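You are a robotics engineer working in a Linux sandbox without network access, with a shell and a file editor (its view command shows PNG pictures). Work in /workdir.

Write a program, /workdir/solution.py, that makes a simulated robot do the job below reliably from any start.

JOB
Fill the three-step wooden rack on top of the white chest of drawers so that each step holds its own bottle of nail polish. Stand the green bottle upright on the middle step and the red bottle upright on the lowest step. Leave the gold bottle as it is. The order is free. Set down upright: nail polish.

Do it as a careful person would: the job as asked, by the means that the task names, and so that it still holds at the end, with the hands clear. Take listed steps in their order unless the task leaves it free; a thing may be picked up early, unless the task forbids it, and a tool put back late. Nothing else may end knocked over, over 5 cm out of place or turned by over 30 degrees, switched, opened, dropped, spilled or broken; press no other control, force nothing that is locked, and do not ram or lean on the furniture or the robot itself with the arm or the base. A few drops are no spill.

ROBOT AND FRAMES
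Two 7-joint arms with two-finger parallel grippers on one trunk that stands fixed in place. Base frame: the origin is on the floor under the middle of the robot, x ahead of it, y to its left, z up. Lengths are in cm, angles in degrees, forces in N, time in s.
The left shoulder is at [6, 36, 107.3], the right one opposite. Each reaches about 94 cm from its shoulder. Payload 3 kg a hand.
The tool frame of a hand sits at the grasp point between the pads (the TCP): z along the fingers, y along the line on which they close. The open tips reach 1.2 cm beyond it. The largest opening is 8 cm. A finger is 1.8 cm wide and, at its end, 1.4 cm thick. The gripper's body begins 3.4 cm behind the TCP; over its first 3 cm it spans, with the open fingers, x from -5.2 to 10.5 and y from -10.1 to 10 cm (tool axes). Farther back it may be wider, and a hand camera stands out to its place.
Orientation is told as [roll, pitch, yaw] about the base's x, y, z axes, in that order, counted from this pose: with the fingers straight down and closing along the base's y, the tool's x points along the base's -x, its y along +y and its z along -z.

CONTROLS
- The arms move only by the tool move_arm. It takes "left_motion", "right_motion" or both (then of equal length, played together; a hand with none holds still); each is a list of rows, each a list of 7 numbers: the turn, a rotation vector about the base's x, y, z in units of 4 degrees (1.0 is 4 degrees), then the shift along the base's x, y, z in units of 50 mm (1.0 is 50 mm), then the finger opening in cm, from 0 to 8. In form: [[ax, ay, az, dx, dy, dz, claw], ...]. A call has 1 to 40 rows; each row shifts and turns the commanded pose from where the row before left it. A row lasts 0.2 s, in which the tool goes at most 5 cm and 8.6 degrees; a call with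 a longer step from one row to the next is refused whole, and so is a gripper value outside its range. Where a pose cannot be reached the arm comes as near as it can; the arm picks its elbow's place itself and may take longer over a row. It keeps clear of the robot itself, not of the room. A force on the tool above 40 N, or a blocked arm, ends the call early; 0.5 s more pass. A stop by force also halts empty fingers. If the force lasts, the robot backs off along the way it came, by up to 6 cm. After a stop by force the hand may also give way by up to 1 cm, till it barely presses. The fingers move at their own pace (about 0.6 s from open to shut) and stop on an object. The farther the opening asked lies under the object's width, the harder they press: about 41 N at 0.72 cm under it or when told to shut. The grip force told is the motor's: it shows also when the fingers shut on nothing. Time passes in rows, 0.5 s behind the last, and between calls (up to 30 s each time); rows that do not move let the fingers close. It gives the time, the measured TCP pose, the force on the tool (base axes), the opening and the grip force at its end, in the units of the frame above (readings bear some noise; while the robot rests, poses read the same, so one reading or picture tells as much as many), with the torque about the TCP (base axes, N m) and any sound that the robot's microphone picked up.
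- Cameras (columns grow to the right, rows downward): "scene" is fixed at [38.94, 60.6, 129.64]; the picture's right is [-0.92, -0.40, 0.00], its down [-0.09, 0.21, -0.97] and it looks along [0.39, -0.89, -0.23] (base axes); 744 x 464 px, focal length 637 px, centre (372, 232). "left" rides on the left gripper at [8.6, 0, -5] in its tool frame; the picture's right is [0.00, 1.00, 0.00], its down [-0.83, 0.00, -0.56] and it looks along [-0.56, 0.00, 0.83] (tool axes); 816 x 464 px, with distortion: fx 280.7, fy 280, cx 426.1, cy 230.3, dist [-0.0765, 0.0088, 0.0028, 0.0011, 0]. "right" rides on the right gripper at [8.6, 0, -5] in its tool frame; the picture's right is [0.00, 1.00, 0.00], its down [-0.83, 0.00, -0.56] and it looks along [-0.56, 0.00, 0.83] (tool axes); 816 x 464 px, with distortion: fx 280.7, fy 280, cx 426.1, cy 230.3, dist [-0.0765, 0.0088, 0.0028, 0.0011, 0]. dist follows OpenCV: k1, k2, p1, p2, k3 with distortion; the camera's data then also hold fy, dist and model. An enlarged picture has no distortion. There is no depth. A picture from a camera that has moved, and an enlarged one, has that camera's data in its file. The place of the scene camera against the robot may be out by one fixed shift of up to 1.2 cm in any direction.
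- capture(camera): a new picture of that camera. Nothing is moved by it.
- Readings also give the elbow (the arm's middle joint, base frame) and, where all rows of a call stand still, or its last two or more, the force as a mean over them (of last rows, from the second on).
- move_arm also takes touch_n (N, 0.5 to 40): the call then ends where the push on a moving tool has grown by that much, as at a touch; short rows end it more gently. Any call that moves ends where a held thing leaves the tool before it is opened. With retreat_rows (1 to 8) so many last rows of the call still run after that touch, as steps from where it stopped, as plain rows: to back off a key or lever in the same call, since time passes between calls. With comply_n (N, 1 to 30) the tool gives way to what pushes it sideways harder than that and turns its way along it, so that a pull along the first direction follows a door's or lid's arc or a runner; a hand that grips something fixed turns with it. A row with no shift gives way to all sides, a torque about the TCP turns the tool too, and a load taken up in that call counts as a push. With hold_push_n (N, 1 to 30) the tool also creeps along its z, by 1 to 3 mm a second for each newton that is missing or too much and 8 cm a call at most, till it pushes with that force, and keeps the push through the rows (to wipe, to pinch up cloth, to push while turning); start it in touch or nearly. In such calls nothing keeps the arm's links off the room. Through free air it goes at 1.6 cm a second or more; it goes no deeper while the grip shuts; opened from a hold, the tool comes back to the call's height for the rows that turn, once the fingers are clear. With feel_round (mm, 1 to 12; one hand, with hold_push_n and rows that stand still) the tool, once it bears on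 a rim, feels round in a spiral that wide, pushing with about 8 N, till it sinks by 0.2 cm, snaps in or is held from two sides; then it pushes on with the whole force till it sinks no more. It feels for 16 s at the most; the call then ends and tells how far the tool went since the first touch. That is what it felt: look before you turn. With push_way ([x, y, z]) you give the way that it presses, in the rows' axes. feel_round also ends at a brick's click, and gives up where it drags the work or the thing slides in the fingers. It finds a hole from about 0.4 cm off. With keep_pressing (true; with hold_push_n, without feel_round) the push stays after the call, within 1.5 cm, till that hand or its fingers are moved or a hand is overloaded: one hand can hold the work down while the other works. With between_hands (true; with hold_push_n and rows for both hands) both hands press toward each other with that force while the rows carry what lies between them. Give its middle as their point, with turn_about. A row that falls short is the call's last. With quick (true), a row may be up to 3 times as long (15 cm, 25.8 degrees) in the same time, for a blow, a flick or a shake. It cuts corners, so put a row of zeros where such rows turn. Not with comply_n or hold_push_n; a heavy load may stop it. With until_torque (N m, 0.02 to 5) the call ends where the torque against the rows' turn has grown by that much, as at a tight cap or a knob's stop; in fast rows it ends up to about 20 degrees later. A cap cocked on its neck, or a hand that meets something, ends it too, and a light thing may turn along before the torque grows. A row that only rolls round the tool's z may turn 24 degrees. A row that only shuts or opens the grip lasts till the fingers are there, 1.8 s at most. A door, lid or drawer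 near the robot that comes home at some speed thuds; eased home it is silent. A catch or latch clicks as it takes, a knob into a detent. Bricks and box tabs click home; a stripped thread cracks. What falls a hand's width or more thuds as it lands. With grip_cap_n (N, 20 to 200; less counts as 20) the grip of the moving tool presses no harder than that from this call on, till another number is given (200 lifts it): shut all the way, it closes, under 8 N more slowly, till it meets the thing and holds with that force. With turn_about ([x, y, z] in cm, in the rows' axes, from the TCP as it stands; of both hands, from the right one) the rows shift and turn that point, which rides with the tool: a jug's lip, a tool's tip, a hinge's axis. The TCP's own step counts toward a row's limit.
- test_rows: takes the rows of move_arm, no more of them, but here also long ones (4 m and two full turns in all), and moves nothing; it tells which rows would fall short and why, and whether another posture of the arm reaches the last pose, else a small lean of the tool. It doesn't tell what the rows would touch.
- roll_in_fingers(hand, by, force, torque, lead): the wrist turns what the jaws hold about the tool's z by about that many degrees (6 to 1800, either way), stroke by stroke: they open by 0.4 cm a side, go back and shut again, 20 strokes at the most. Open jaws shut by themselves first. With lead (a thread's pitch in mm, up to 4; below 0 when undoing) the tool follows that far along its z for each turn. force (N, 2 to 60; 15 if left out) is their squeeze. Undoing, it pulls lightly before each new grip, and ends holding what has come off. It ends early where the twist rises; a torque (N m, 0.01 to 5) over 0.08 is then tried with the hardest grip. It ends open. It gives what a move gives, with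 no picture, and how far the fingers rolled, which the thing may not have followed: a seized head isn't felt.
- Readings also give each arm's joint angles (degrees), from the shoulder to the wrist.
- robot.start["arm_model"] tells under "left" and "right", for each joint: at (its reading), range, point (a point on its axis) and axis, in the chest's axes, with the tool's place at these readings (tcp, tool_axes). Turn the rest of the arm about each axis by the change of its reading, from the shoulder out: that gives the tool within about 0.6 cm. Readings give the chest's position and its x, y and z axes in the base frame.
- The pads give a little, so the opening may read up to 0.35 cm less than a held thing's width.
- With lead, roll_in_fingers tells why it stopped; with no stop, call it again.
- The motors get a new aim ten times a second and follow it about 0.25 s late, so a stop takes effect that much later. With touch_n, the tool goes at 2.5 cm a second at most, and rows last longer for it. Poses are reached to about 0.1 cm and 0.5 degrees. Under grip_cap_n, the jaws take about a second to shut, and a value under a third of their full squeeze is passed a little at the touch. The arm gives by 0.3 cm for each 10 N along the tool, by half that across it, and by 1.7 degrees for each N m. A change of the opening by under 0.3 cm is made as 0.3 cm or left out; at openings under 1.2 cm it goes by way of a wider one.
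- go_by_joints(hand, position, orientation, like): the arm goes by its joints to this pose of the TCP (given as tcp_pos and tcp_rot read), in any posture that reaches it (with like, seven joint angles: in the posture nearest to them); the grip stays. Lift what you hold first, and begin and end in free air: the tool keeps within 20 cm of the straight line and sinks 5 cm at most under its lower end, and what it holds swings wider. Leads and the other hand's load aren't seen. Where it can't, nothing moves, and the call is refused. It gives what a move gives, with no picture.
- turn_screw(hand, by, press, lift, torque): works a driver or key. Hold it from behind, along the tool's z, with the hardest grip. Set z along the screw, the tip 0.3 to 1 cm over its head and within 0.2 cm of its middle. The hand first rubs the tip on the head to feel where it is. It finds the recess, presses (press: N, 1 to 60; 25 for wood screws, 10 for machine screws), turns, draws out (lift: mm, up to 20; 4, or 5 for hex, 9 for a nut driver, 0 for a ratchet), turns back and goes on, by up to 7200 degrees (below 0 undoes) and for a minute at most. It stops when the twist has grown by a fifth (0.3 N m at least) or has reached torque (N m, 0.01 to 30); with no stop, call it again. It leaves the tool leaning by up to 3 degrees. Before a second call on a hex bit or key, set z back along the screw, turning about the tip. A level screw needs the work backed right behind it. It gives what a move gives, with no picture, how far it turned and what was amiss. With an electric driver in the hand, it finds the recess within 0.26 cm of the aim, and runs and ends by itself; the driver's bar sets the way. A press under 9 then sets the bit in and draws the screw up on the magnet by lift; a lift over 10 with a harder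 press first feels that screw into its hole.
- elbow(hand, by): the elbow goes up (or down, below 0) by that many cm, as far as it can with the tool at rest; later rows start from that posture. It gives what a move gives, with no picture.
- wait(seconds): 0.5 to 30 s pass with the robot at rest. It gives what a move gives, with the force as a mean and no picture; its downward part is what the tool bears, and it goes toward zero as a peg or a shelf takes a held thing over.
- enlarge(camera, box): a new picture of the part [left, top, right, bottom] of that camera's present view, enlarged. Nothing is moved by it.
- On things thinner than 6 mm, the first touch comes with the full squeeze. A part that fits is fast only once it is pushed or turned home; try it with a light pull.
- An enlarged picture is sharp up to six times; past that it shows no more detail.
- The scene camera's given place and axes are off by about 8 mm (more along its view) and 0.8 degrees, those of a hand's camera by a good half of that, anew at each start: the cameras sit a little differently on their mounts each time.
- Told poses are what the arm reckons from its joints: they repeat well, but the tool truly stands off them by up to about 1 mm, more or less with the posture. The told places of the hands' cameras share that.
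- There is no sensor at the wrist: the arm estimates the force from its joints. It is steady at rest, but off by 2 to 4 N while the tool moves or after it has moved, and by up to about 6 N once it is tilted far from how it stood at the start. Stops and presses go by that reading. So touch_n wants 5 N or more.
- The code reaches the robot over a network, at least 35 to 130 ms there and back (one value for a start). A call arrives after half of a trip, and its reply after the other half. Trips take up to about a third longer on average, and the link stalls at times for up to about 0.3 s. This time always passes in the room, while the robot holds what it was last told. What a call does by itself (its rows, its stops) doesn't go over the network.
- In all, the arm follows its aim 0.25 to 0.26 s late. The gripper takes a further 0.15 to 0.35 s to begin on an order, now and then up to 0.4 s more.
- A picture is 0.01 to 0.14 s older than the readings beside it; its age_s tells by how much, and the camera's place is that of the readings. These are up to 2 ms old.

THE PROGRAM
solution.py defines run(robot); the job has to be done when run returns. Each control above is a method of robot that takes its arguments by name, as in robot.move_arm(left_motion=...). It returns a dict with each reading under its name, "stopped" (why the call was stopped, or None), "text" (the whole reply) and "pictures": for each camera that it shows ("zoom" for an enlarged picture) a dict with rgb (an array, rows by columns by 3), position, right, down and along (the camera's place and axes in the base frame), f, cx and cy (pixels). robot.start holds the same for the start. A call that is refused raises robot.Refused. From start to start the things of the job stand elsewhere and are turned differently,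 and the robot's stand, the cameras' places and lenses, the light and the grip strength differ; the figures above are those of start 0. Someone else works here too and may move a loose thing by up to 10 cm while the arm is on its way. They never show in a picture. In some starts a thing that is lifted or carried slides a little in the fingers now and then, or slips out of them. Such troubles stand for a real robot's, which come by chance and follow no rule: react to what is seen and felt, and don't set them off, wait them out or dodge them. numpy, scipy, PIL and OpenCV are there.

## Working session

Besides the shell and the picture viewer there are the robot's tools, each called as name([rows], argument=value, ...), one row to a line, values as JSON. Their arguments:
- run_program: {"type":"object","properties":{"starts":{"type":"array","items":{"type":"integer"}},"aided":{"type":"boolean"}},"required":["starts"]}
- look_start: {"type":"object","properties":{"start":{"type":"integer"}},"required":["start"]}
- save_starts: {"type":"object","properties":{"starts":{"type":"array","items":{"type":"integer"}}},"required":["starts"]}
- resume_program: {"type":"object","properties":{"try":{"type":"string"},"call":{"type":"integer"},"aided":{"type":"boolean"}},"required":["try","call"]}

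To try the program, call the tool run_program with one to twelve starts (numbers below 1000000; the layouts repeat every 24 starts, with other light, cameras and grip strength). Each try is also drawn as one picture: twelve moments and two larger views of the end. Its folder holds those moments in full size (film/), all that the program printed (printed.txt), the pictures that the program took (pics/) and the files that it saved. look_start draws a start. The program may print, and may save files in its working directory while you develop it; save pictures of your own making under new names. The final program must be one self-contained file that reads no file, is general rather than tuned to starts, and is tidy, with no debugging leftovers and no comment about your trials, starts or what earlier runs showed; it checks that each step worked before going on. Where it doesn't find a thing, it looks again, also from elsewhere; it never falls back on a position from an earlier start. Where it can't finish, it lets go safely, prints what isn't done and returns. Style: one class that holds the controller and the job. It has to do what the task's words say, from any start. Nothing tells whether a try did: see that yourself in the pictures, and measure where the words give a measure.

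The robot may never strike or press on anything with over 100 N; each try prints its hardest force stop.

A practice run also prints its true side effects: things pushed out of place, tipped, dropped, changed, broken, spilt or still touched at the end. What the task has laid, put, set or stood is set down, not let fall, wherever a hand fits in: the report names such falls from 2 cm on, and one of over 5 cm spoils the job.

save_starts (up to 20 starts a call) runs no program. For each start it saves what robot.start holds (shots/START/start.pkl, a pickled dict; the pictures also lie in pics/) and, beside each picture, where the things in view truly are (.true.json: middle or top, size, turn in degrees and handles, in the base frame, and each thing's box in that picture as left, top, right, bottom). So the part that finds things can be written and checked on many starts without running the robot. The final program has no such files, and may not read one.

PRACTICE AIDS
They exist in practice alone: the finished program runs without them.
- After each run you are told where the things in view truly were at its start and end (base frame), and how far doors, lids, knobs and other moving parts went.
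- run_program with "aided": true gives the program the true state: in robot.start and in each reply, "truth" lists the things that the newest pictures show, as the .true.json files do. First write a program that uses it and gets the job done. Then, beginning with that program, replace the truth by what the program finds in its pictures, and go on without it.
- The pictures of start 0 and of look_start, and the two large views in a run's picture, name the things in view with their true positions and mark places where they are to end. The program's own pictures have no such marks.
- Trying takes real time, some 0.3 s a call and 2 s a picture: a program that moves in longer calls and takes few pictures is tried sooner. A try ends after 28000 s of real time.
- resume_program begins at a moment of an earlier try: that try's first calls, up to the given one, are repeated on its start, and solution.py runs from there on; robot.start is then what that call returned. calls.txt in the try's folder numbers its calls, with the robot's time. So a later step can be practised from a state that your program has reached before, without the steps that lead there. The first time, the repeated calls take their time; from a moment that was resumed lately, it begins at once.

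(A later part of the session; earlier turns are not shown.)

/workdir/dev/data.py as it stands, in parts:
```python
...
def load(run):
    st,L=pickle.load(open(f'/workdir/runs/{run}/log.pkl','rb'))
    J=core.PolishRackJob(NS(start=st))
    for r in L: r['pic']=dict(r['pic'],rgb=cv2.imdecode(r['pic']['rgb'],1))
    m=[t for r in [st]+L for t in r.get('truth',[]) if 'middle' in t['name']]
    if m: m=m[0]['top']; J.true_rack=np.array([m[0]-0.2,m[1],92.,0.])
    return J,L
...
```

run_program(starts=[12,13,14,15,16,17,18,19,20,21,22,23])

```text
start 12: the program ran to its end; ended at 95 s after 70 calls; force stops 0; side effects: none; picture: runs/021_start12/film.png
truly, at the start (base frame, cm): nail polish bottle middle [70.0, -22.4, 94.3], turned -90.0 degrees; polish rack middle step top [90.2, -12.4, 96.7], turned -90.0 degrees; nail polish bottle middle [70.0, -2.4, 94.3], turned -90.0 degrees; polish rack front step top [85.2, -12.4, 93.2], turned -90.0 degrees; polish brush cap middle [70.0, -2.4, 95.8], turned -90.0 degrees; polish brush cap middle [70.0, -22.4, 95.8], turned -90.0 degrees; remover bottle cap middle [75.0, 24.0, 88.8], turned -102.0 degrees
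truly, at the end (base frame, cm): nail polish bottle middle [90.4, -16.3, 99.0], turned -90.0 degrees; polish rack middle step top [90.2, -12.4, 96.7], turned -90.0 degrees; nail polish bottle middle [85.4, -8.3, 95.5], turned -104.0 degrees; polish rack front step top [85.2, -12.4, 93.2], turned -90.0 degrees; polish brush cap middle [85.4, -8.3, 97.0], turned -104.0 degrees; polish brush cap middle [90.4, -16.3, 100.5], turned -90.0 degrees; polish brush cap middle [95.2, -2.4, 104.0], turned -90.0 degrees; polish rack middle [90.0, -12.4, 96.4], turned -90.0 degrees; nail polish bottle middle [95.2, -2.4, 102.5], turned -90.0 degrees; top craft chest drawer middle [74.1, -15.0, 79.7], slid to 0.0 (shut 0.0, open 34.3)
truly, parts that move: top craft chest drawer slides from 0 (shut) to 343 (open) mm: 0 at the start, 0 to 0 on the way, 0 at the end; second craft chest drawer slides from 0 (shut) to 343 (open) mm: 0 at the start, 0 to 0 on the way, 0 at the end; mixer cup slides from 0 (shut) to 3 (open) mm: -0 at the start, -0 to -0 on the way, -0 at the end
The green bottle stands on the middle step.
The red bottle stands on the lowest step.

start 13: the program ran to its end; ended at 88 s after 72 calls; force stops 0; side effects: none; picture: runs/021_start13/film.png
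truly, at the start (base frame, cm): nail polish bottle middle [64.5, -15.0, 94.3], turned -90.0 degrees; polish rack middle step top [84.7, -5.0, 96.7], turned -90.0 degrees; nail polish bottle middle [64.5, 5.0, 94.3], turned -90.0 degrees; polish rack front step top [79.7, -5.0, 93.2], turned -90.0 degrees; polish brush cap middle [64.5, 5.0, 95.8], turned -90.0 degrees; polish brush cap middle [64.5, -15.0, 95.8], turned -90.0 degrees; polish brush cap middle [89.7, 5.0, 104.0], turned -90.0 degrees; nail polish bottle middle [89.7, 5.0, 102.5], turned -90.0 degrees; remover bottle cap middle [75.0, 34.0, 88.8], turned -102.0 degrees
truly, at the end (base frame, cm): nail polish bottle middle [84.8, -7.8, 99.0], turned -94.0 degrees; polish rack middle step top [84.7, -5.0, 96.7], turned -90.0 degrees; nail polish bottle middle [79.8, 0.1, 95.5], turned -110.0 degrees; polish rack front step top [79.7, -5.0, 93.2], turned -90.0 degrees; polish brush cap middle [79.8, 0.1, 97.0], turned -110.0 degrees; polish brush cap middle [84.8, -7.8, 100.5], turned -94.0 degrees; polish brush cap middle [89.7, 5.0, 104.0], turned -90.0 degrees; polish rack middle [84.5, -5.0, 96.4], turned -90.0 degrees; nail polish bottle middle [89.7, 5.0, 102.5], turned -90.0 degrees; top craft chest drawer middle [74.1, -5.0, 79.7], slid to 0.0 (shut 0.0, open 34.3)
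truly, parts that move: top craft chest drawer slides from 0 (shut) to 343 (open) mm: 0 at the start, 0 to 0 on the way, 0 at the end; second craft chest drawer slides from 0 (shut) to 343 (open) mm: 0 at the start, 0 to 0 on the way, 0 at the end
The green bottle stands on the middle step.
The red bottle stands on the lowest step.

start 14: the program ran to its end; ended at 88 s after 72 calls; force stops 0; side effects: none; picture: runs/021_start14/film.png
truly, at the start (base frame, cm): nail polish bottle middle [67.0, -20.0, 94.3], turned -90.0 degrees; polish rack middle step top [87.2, -10.0, 96.7], turned -90.0 degrees; nail polish bottle middle [67.0, 0.0, 94.3], turned -90.0 degrees; polish rack front step top [82.2, -10.0, 93.2], turned -90.0 degrees; polish brush cap middle [67.0, 0.0, 95.8], turned -90.0 degrees; polish brush cap middle [67.0, -20.0, 95.8], turned -90.0 degrees; polish brush cap middle [92.2, 0.0, 104.0], turned -90.0 degrees; remover bottle cap middle [75.0, 29.0, 88.8], turned -102.0 degrees; nail polish bottle middle [92.2, 0.0, 102.5], turned -90.0 degrees
truly, at the end (base frame, cm): nail polish bottle middle [87.4, -12.9, 99.0], turned -89.0 degrees; polish rack middle step top [87.2, -10.0, 96.7], turned -90.0 degrees; nail polish bottle middle [82.4, -4.9, 95.5], turned -105.0 degrees; polish rack front step top [82.2, -10.0, 93.2], turned -90.0 degrees; polish brush cap middle [82.4, -4.9, 97.0], turned -105.0 degrees; polish brush cap middle [87.4, -12.9, 100.5], turned -89.0 degrees; polish brush cap middle [92.2, 0.0, 104.0], turned -90.0 degrees; polish rack middle [87.0, -10.0, 96.4], turned -90.0 degrees; nail polish bottle middle [92.2, 0.0, 102.5], turned -90.0 degrees; top craft chest drawer middle [74.1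, -10.0, 79.7], slid to 0.0 (shut 0.0, open 34.3)
truly, parts that move: top craft chest drawer slides from 0 (shut) to 343 (open) mm: 0 at the start, 0 to 0 on the way, 0 at the end; second craft chest drawer slides from 0 (shut) to 343 (open) mm: 0 at the start, 0 to 0 on the way, 0 at the end; mixer cup slides from 0 (shut) to 3 (open) mm: -0 at the start, -0 to -0 on the way, -0 at the end
The green bottle stands on the middle step.
The red bottle stands on the lowest step.

start 15: the program ran to its end; ended at 90 s after 72 calls; force stops 0; side effects: none; picture: runs/021_start15/film.png
truly, at the start (base frame, cm): nail polish bottle middle [73.1, -15.0, 94.3], turned -90.0 degrees; polish rack middle step top [93.3, -5.0, 96.7], turned -90.0 degrees; nail polish bottle middle [73.1, 5.0, 94.3], turned -90.0 degrees; polish rack front step top [88.3, -5.0, 93.2], turned -90.0 degrees; polish brush cap middle [73.1, -15.0, 95.8], turned -90.0 degrees; polish brush cap middle [73.1, 5.0, 95.8], turned -90.0 degrees
truly, at the end (base frame, cm): nail polish bottle middle [93.5, -14.0, 99.0], turned -90.0 degrees; polish rack middle step top [93.3, -5.0, 96.7], turned -90.0 degrees; nail polish bottle middle [88.4, -5.0, 95.5], turned -110.0 degrees; polish rack front step top [88.3, -5.0, 93.2], turned -90.0 degrees; polish brush cap middle [88.4, -5.0, 97.0], turned -110.0 degrees; polish brush cap middle [93.5, -14.0, 100.5], turned -90.0 degrees; polish brush cap middle [98.3, 5.0, 104.0], turned -90.0 degrees; polish rack middle [93.1, -5.0, 96.4], turned -90.0 degrees; nail polish bottle middle [98.3, 5.0, 102.5], turned -90.0 degrees; top craft chest drawer middle [74.1, -5.0, 79.7], slid to 0.0 (shut 0.0, open 34.3)
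truly, parts that move: top craft chest drawer slides from 0 (shut) to 343 (open) mm: 0 at the start, 0 to 0 on the way, 0 at the end; second craft chest drawer slides from 0 (shut) to 343 (open) mm: 0 at the start, 0 to 0 on the way, 0 at the end; mixer cup slides from 0 (shut) to 3 (open) mm: -0 at the start, -0 to -0 on the way, -0 at the end
The green bottle stands on the middle step.
The red bottle stands on the lowest step.

start 16: the program ran to its end; ended at 117 s after 93 calls; force stops 0; side effects: none; picture: runs/021_start16/film.png
truly, at the start (base frame, cm): nail polish bottle middle [67.0, -15.0, 94.3], turned -90.0 degrees; polish rack middle step top [87.2, -5.0, 96.7], turned -90.0 degrees; nail polish bottle middle [67.0, 5.0, 94.3], turned -90.0 degrees; polish rack front step top [82.2, -5.0, 93.2], turned -90.0 degrees; polish brush cap middle [67.0, -15.0, 95.8], turned -90.0 degrees; polish brush cap middle [67.0, 5.0, 95.8], turned -90.0 degrees
truly, at the end (base frame, cm): nail polish bottle middle [87.3, -7.9, 99.0], turned -91.0 degrees; polish rack middle step top [87.2, -5.0, 96.7], turned -90.0 degrees; nail polish bottle middle [82.4, 0.1, 95.5], turned -109.0 degrees; polish rack front step top [82.2, -5.0, 93.2], turned -90.0 degrees; polish brush cap middle [82.4, 0.1, 97.0], turned -109.0 degrees; polish brush cap middle [87.3, -7.9, 100.5], turned -91.0 degrees; polish brush cap middle [92.2, 5.0, 104.0], turned -90.0 degrees; polish rack middle [87.0, -5.0, 96.4], turned -90.0 degrees; nail polish bottle middle [92.2, 5.0, 102.5], turned -90.0 degrees; top craft chest drawer middle [74.1, -5.0, 79.7], slid to 0.0 (shut 0.0, open 34.3)
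truly, parts that move: top craft chest drawer slides from 0 (shut) to 343 (open) mm: 0 at the start, 0 to 0 on the way, 0 at the end; second craft chest drawer slides from 0 (shut) to 343 (open) mm: 0 at the start, 0 to 0 on the way, 0 at the end; mixer cup slides from 0 (shut) to 3 (open) mm: -0 at the start, -0 to -0 on the way, -0 at the end
The green bottle has slid in the fingers.
The green bottle stands on the middle step.
The red bottle stands on the lowest step.

start 17: the program ran to its end; ended at 88 s after 72 calls; force stops 0; side effects: none; picture: runs/021_start17/film.png
truly, at the start (base frame, cm): nail polish bottle middle [65.5, -20.0, 94.3], turned -90.0 degrees; polish rack middle step top [85.7, -10.0, 96.7], turned -90.0 degrees; nail polish bottle middle [65.5, 0.0, 94.3], turned -90.0 degrees; polish rack front step top [80.7, -10.0, 93.2], turned -90.0 degrees; polish brush cap middle [65.5, -20.0, 95.8], turned -90.0 degrees; polish brush cap middle [65.5, 0.0, 95.8], turned -90.0 degrees; remover bottle cap middle [75.0, 29.0, 88.8], turned -102.0 degrees; polish brush cap middle [90.7, 0.0, 104.0], turned -90.0 degrees; nail polish bottle middle [90.7, 0.0, 102.5], turned -90.0 degrees; remover bottle middle [75.0, 29.0, 82.6], turned -102.0 degrees; mixer cup middle [71.0, 42.0, 81.8], slid to -0.0 (shut 0.0, open 0.3)
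truly, at the end (base frame, cm): nail polish bottle middle [85.9, -12.9, 99.0], turned -90.0 degrees; polish rack middle step top [85.7, -10.0, 96.7], turned -90.0 degrees; nail polish bottle middle [80.9, -4.9, 95.5], turned -105.0 degrees; polish rack front step top [80.7, -10.0, 93.2], turned -90.0 degrees; polish brush cap middle [80.9, -4.9, 97.0], turned -105.0 degrees; polish brush cap middle [85.9, -12.9, 100.5], turned -90.0 degrees; polish brush cap middle [90.7, 0.0, 104.0], turned -90.0 degrees; polish rack middle [85.5, -10.0, 96.4], turned -90.0 degrees; nail polish bottle middle [90.7, 0.0, 102.5], turned -90.0 degrees; top craft chest drawer middle [74.1, -10.0, 79.7], slid to 0.0 (shut 0.0, open 34.3)
truly, parts that move: mixer cup slides from 0 (shut) to 3 (open) mm: -0 at the start, -0 to -0 on the way, -0 at the end; top craft chest drawer slides from 0 (shut) to 343 (open) mm: 0 at the start, 0 to 0 on the way, 0 at the end; second craft chest drawer slides from 0 (shut) to 343 (open) mm: 0 at the start, 0 to 0 on the way, 0 at the end
The green bottle stands on the middle step.
The red bottle stands on the lowest step.

start 18: the program ran to its end; ended at 91 s after 72 calls; force stops 0; side effects: none; picture: runs/021_start18/film.png
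truly, at the start (base frame, cm): nail polish bottle middle [65.6, -15.0, 94.3], turned -90.0 degrees; polish rack middle step top [85.8, -5.0, 96.7], turned -90.0 degrees; nail polish bottle middle [65.6, 5.0, 94.3], turned -90.0 degrees; polish rack front step top [80.8, -5.0, 93.2], turned -90.0 degrees; polish brush cap middle [65.6, -15.0, 95.8], turned -90.0 degrees; polish brush cap middle [65.6, 5.0, 95.8], turned -90.0 degrees; remover bottle cap middle [75.0, 34.0, 88.8], turned -102.0 degrees; polish brush cap middle [90.8, 5.0, 104.0], turned -90.0 degrees; nail polish bottle middle [90.8, 5.0, 102.5], turned -90.0 degrees
truly, at the end (base frame, cm): nail polish bottle middle [86.0, -8.0, 99.0], turned -94.0 degrees; polish rack middle step top [85.8, -5.0, 96.7], turned -90.0 degrees; nail polish bottle middle [81.0, -0.1, 95.5], turned -111.0 degrees; polish rack front step top [80.8, -5.0, 93.2], turned -90.0 degrees; polish brush cap middle [81.0, -0.1, 97.0], turned -111.0 degrees; polish brush cap middle [86.0, -8.0, 100.5], turned -94.0 degrees; polish brush cap middle [90.8, 5.0, 104.0], turned -90.0 degrees; polish rack middle [85.6, -5.0, 96.4], turned -90.0 degrees; nail polish bottle middle [90.8, 5.0, 102.5], turned -90.0 degrees; top craft chest drawer middle [74.1, -5.0, 79.7], slid to 0.0 (shut 0.0, open 34.3)
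truly, parts that move: top craft chest drawer slides from 0 (shut) to 343 (open) mm: 0 at the start, 0 to 0 on the way, 0 at the end; second craft chest drawer slides from 0 (shut) to 343 (open) mm: 0 at the start, 0 to 0 on the way, 0 at the end
The green bottle stands on the middle step.
The red bottle stands on the lowest step.

start 19: the program ran to its end; ended at 86 s after 70 calls; force stops 0; side effects: none; picture: runs/021_start19/film.png
truly, at the start (base frame, cm): nail polish bottle middle [69.4, -20.0, 94.3], turned -90.0 degrees; polish rack middle step top [89.6, -10.0, 96.7], turned -90.0 degrees; nail polish bottle middle [69.4, 0.0, 94.3], turned -90.0 degrees; polish rack front step top [84.6, -10.0, 93.2], turned -90.0 degrees; polish brush cap middle [69.4, -20.0, 95.8], turned -90.0 degrees; polish brush cap middle [69.4, 0.0, 95.8], turned -90.0 degrees
truly, at the end (base frame, cm): nail polish bottle middle [89.8, -13.9, 99.0], turned -90.0 degrees; polish rack middle step top [89.6, -10.0, 96.7], turned -90.0 degrees; nail polish bottle middle [84.7, -6.0, 95.5], turned -105.0 degrees; polish rack front step top [84.6, -10.0, 93.2], turned -90.0 degrees; polish brush cap middle [84.7, -6.0, 97.0], turned -105.0 degrees; polish brush cap middle [89.8, -13.9, 100.5], turned -90.0 degrees; polish brush cap middle [94.6, 0.0, 104.0], turned -90.0 degrees; polish rack middle [89.4, -10.0, 96.4], turned -90.0 degrees; nail polish bottle middle [94.6, 0.0, 102.5], turned -90.0 degrees; top craft chest drawer middle [79.1, -10.0, 79.7], slid to 0.0 (shut 0.0, open 34.3)
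truly, parts that move: top craft chest drawer slides from 0 (shut) to 343 (open) mm: 0 at the start, 0 to 0 on the way, 0 at the end; second craft chest drawer slides from 0 (shut) to 343 (open) mm: 0 at the start, 0 to 0 on the way, 0 at the end
The green bottle stands on the middle step.
The red bottle stands on the lowest step.

start 20: the program ran to its end; ended at 89 s after 70 calls; force stops 0; side effects: none; picture: runs/021_start20/film.png
truly, at the start (base frame, cm): nail polish bottle middle [70.0, -22.3, 94.3], turned -90.0 degrees; polish rack middle step top [90.2, -12.3, 96.7], turned -90.0 degrees; nail polish bottle middle [70.0, -2.3, 94.3], turned -90.0 degrees; polish rack front step top [85.2, -12.3, 93.2], turned -90.0 degrees; polish brush cap middle [70.0, -22.3, 95.8], turned -90.0 degrees; polish brush cap middle [70.0, -2.3, 95.8], turned -90.0 degrees; remover bottle cap middle [75.0, 24.0, 88.8], turned -102.0 degrees
truly, at the end (base frame, cm): nail polish bottle middle [90.4, -16.2, 99.0], turned -90.0 degrees; polish rack middle step top [90.2, -12.3, 96.7], turned -90.0 degrees; nail polish bottle middle [85.3, -8.3, 95.5], turned -105.0 degrees; polish rack front step top [85.2, -12.3, 93.2], turned -90.0 degrees; polish brush cap middle [85.3, -8.3, 97.0], turned -105.0 degrees; polish brush cap middle [90.4, -16.2, 100.5], turned -90.0 degrees; polish brush cap middle [95.2, -2.3, 104.0], turned -90.0 degrees; polish rack middle [90.0, -12.3, 96.4], turned -90.0 degrees; nail polish bottle middle [95.2, -2.3, 102.5], turned -90.0 degrees; top craft chest drawer middle [74.1, -15.0, 79.7], slid to 0.0 (shut 0.0, open 34.3)
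truly, parts that move: top craft chest drawer slides from 0 (shut) to 343 (open) mm: 0 at the start, 0 to 0 on the way, 0 at the end; second craft chest drawer slides from 0 (shut) to 343 (open) mm: 0 at the start, 0 to 0 on the way, 0 at the end; mixer cup slides from 0 (shut) to 3 (open) mm: -0 at the start, -0 to -0 on the way, -0 at the end
The green bottle stands on the middle step.
The red bottle stands on the lowest step.

start 21: the program ran to its end; ended at 115 s after 93 calls; force stops 0; side effects: none; picture: runs/021_start21/film.png
truly, at the start (base frame, cm): nail polish bottle middle [66.7, -20.0, 94.3], turned -90.0 degrees; polish rack middle step top [86.9, -10.0, 96.7], turned -90.0 degrees; nail polish bottle middle [66.7, 0.0, 94.3], turned -90.0 degrees; polish rack front step top [81.9, -10.0, 93.2], turned -90.0 degrees; polish brush cap middle [66.7, 0.0, 95.8], turned -90.0 degrees; polish brush cap middle [66.7, -20.0, 95.8], turned -90.0 degrees; remover bottle cap middle [75.0, 29.0, 88.8], turned -102.0 degrees; polish brush cap middle [91.9, 0.0, 104.0], turned -90.0 degrees
truly, at the end (base frame, cm): nail polish bottle middle [87.1, -13.0, 99.0], turned -90.0 degrees; polish rack middle step top [86.9, -10.0, 96.7], turned -90.0 degrees; nail polish bottle middle [82.1, -4.9, 95.5], turned -93.0 degrees; polish rack front step top [81.9, -10.0, 93.2], turned -90.0 degrees; polish brush cap middle [82.1, -4.9, 97.0], turned -93.0 degrees; polish brush cap middle [87.1, -13.0, 100.5], turned -90.0 degrees; polish brush cap middle [91.9, 0.0, 104.0], turned -90.0 degrees; polish rack middle [86.7, -10.0, 96.4], turned -90.0 degrees; nail polish bottle middle [91.9, 0.0, 102.5], turned -90.0 degrees; top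 craft chest drawer middle [74.1, -10.0, 79.7], slid to 0.0 (shut 0.0, open 34.3)
truly, parts that move: top craft chest drawer slides from 0 (shut) to 343 (open) mm: 0 at the start, 0 to 0 on the way, 0 at the end; second craft chest drawer slides from 0 (shut) to 343 (open) mm: 0 at the start, 0 to 0 on the way, 0 at the end; mixer cup slides from 0 (shut) to 3 (open) mm: -0 at the start, -0 to -0 on the way, -0 at the end
The red bottle has slid in the fingers.
The green bottle stands on the middle step.
The red bottle stands on the lowest step.

start 22: the program ran to its end; ended at 98 s after 72 calls; force stops 0; side effects: none; picture: runs/021_start22/film.png
truly, at the start (base frame, cm): nail polish bottle middle [70.0, -17.0, 94.3], turned -90.0 degrees; polish rack middle step top [90.2, -7.0, 96.7], turned -90.0 degrees; nail polish bottle middle [70.0, 3.0, 94.3], turned -90.0 degrees; polish rack front step top [85.2, -7.0, 93.2], turned -90.0 degrees; polish brush cap middle [70.0, -17.0, 95.8], turned -90.0 degrees; polish brush cap middle [70.0, 3.0, 95.8], turned -90.0 degrees
truly, at the end (base frame, cm): nail polish bottle middle [90.3, -15.9, 99.0], turned -94.0 degrees; polish rack middle step top [90.2, -7.0, 96.7], turned -90.0 degrees; nail polish bottle middle [85.4, -3.9, 95.5], turned -99.0 degrees; polish rack front step top [85.2, -7.0, 93.2], turned -90.0 degrees; polish brush cap middle [85.4, -3.9, 97.0], turned -99.0 degrees; polish brush cap middle [90.3, -15.9, 100.5], turned -94.0 degrees; polish brush cap middle [95.2, 3.0, 104.0], turned -90.0 degrees; polish rack middle [90.0, -7.0, 96.4], turned -90.0 degrees; nail polish bottle middle [95.2, 3.0, 102.5], turned -90.0 degrees; top craft chest drawer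 middle [74.1, -10.0, 79.7], slid to 0.0 (shut 0.0, open 34.3)
truly, parts that move: top craft chest drawer slides from 0 (shut) to 343 (open) mm: 0 at the start, 0 to 0 on the way, 0 at the end; second craft chest drawer slides from 0 (shut) to 343 (open) mm: 0 at the start, 0 to 0 on the way, 0 at the end; mixer cup slides from 0 (shut) to 3 (open) mm: -0 at the start, -0 to -0 on the way, -0 at the end
The green bottle stands on the middle step.
The red bottle stands on the lowest step.

start 23: the program ran to its end; ended at 89 s after 72 calls; force stops 0; side effects: none; picture: runs/021_start23/film.png
truly, at the start (base frame, cm): nail polish bottle middle [67.1, -20.0, 94.3], turned -90.0 degrees; polish rack middle step top [87.3, -10.0, 96.7], turned -90.0 degrees; nail polish bottle middle [67.1, 0.0, 94.3], turned -90.0 degrees; polish rack front step top [82.3, -10.0, 93.2], turned -90.0 degrees; polish brush cap middle [67.1, 0.0, 95.8], turned -90.0 degrees; polish brush cap middle [67.1, -20.0, 95.8], turned -90.0 degrees; polish brush cap middle [92.3, 0.0, 104.0], turned -90.0 degrees; remover bottle cap middle [75.0, 29.0, 88.8], turned -102.0 degrees; nail polish bottle middle [92.3, 0.0, 102.5], turned -90.0 degrees
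truly, at the end (base frame, cm): nail polish bottle middle [87.4, -12.7, 99.0], turned -89.0 degrees; polish rack middle step top [87.3, -10.0, 96.7], turned -90.0 degrees; nail polish bottle middle [82.5, -5.0, 95.5], turned -104.0 degrees; polish rack front step top [82.3, -10.0, 93.2], turned -90.0 degrees; polish brush cap middle [82.5, -5.0, 97.0], turned -104.0 degrees; polish brush cap middle [87.4, -12.7, 100.5], turned -89.0 degrees; polish brush cap middle [92.3, 0.0, 104.0], turned -90.0 degrees; polish rack middle [87.1, -10.0, 96.4], turned -90.0 degrees; nail polish bottle middle [92.3, 0.0, 102.5], turned -90.0 degrees; top craft chest drawer middle [74.1, -10.0, 79.7], slid to 0.0 (shut 0.0, open 34.3)
truly, parts that move: top craft chest drawer slides from 0 (shut) to 343 (open) mm: 0 at the start, 0 to 0 on the way, 0 at the end; second craft chest drawer slides from 0 (shut) to 343 (open) mm: 0 at the start, 0 to 0 on the way, 0 at the end; mixer cup slides from 0 (shut) to 3 (open) mm: -0 at the start, -0 to -0 on the way, -0 at the end
The green bottle stands on the middle step.
The red bottle stands on the lowest step.
```

```bash
cd /workdir/dev; ls ../runs/021_start12/film | tail -4; ls ../runs/021_start12/pics | tail -4; python3 - <<'EOF'
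import glob,cv2,numpy as np
rows=[]
for s in range(12,24):
    d=f'/workdir/runs/021_start{s}'
    f=sorted(glob.glob(d+'/film/*.png')+glob.glob(d+'/film/*.jpg'))
    z=sorted(glob.glob(d+'/pics/*zoom*.png'))
    a=cv2.imread(d+'/film.png')[400:600,960:1280]; b=cv2.imread(z[-2])
    b=np.clip(b*(190/np.percentile(b,92)),0,255).astype(np.uint8)
    b=cv2.resize(b[:,130:690],(270,224),interpolation=cv2.INTER_AREA); a=cv2.resize(a,(358,224))[:,:300]
    t=np.hstack([a,b]); cv2.putText(t,str(s),(60,18),0,0.6,(0,255,255),2); rows.append(t)
cv2.imwrite('/workdir/pics/end.png',np.vstack([np.hstack(rows[i:i+3]) for i in range(0,12,3)]))
EOF
```

```text
08_72s.png
09_84s.png
10_89s.png
11_95s.png
084_zoom.json
084_zoom.png
085_zoom.json
085_zoom.png
```

View /workdir/pics/end.png

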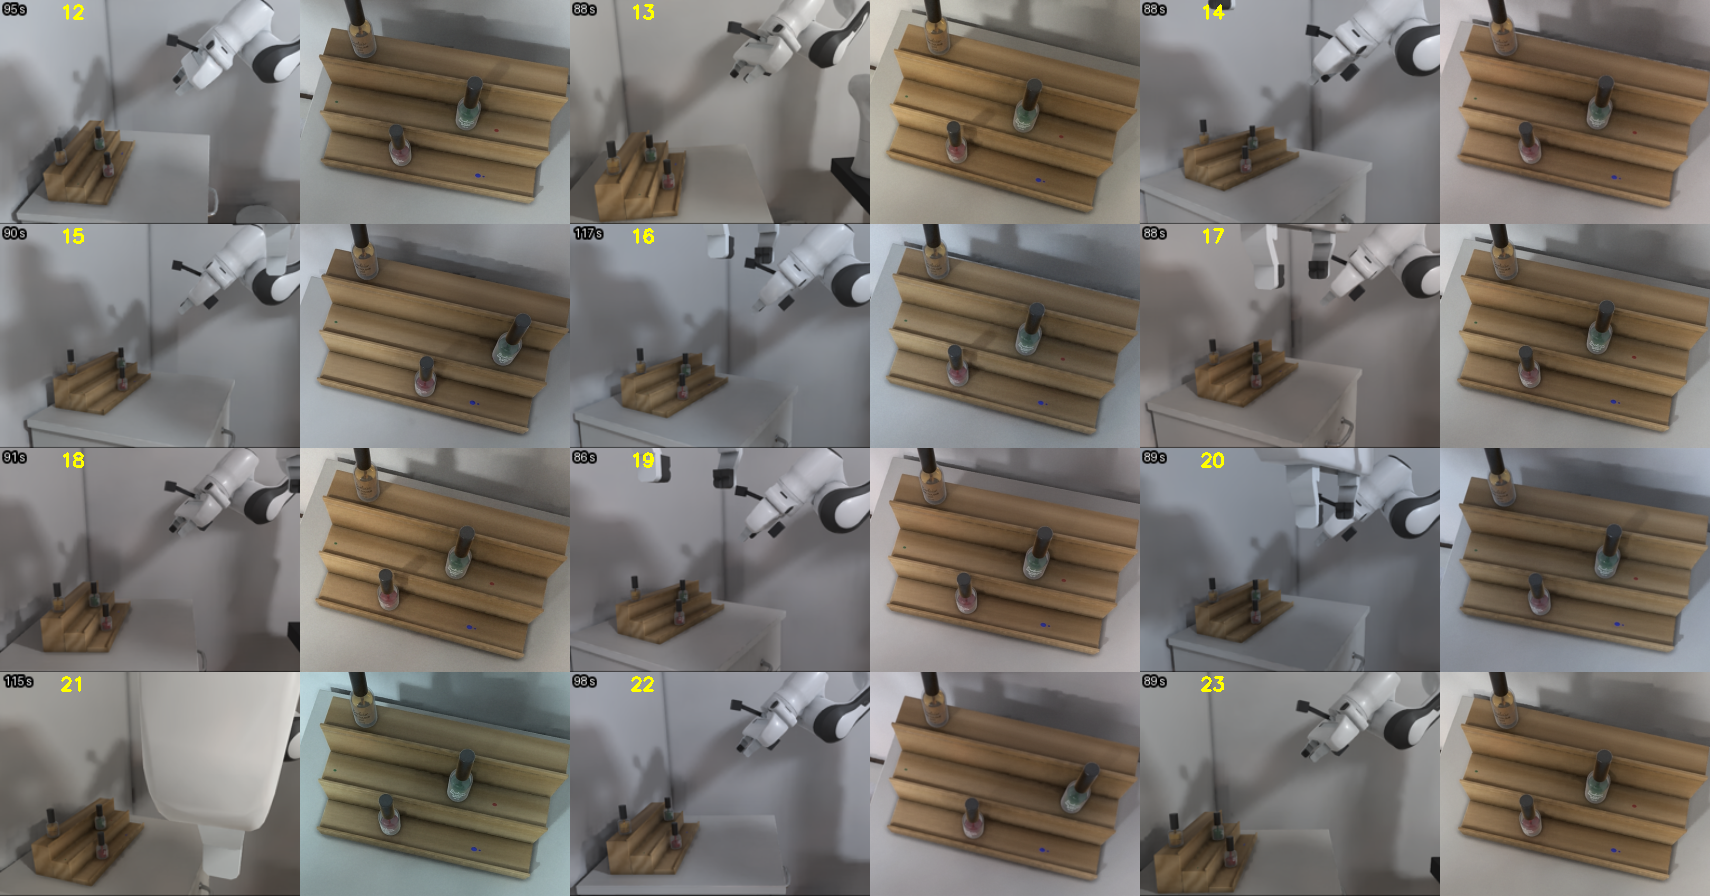

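```bash
cd /workdir; python3 - <<'EOF'
import glob,json,numpy as np
out=[]
for f in glob.glob('runs/*/pics/000_scene.json')+glob.glob('shots/*/pics/000_scene.json'):
    p=np.array(json.load(open(f))['position']); 
    tcp=np.array([46,36,128.3]); q=tcp+[0,0,np.clip(p[2]-128.3,0,30)]
    out.append((round(float(np.linalg.norm(p-q)),1),f.split('/')[1],p.tolist()))
print(len(out)); [print(o) for o in sorted(out)[:6]]
EOF
tail -3 runs/021_start21/calls.txt; cat runs/021_start21/printed.txt
```

```text
126
(15.9, '73', [45.5, 51.86, 134.46])
(17.9, '011_start31', [44.78, 53.82, 129.53])
(19.1, '021_start21', [44.4, 55.06, 135.83])
(19.6, '019_start74', [36.16, 52.9, 126.48])
(19.6, '74', [36.16, 52.9, 126.48])
(21.2, '103', [41.33, 56.71, 129.11])
91 112.7 s enlarge
92 113.4 s enlarge
93 115.2 s enlarge
The red bottle has slid in the fingers.
The green bottle stands on the middle step.
The red bottle stands on the lowest step.
```

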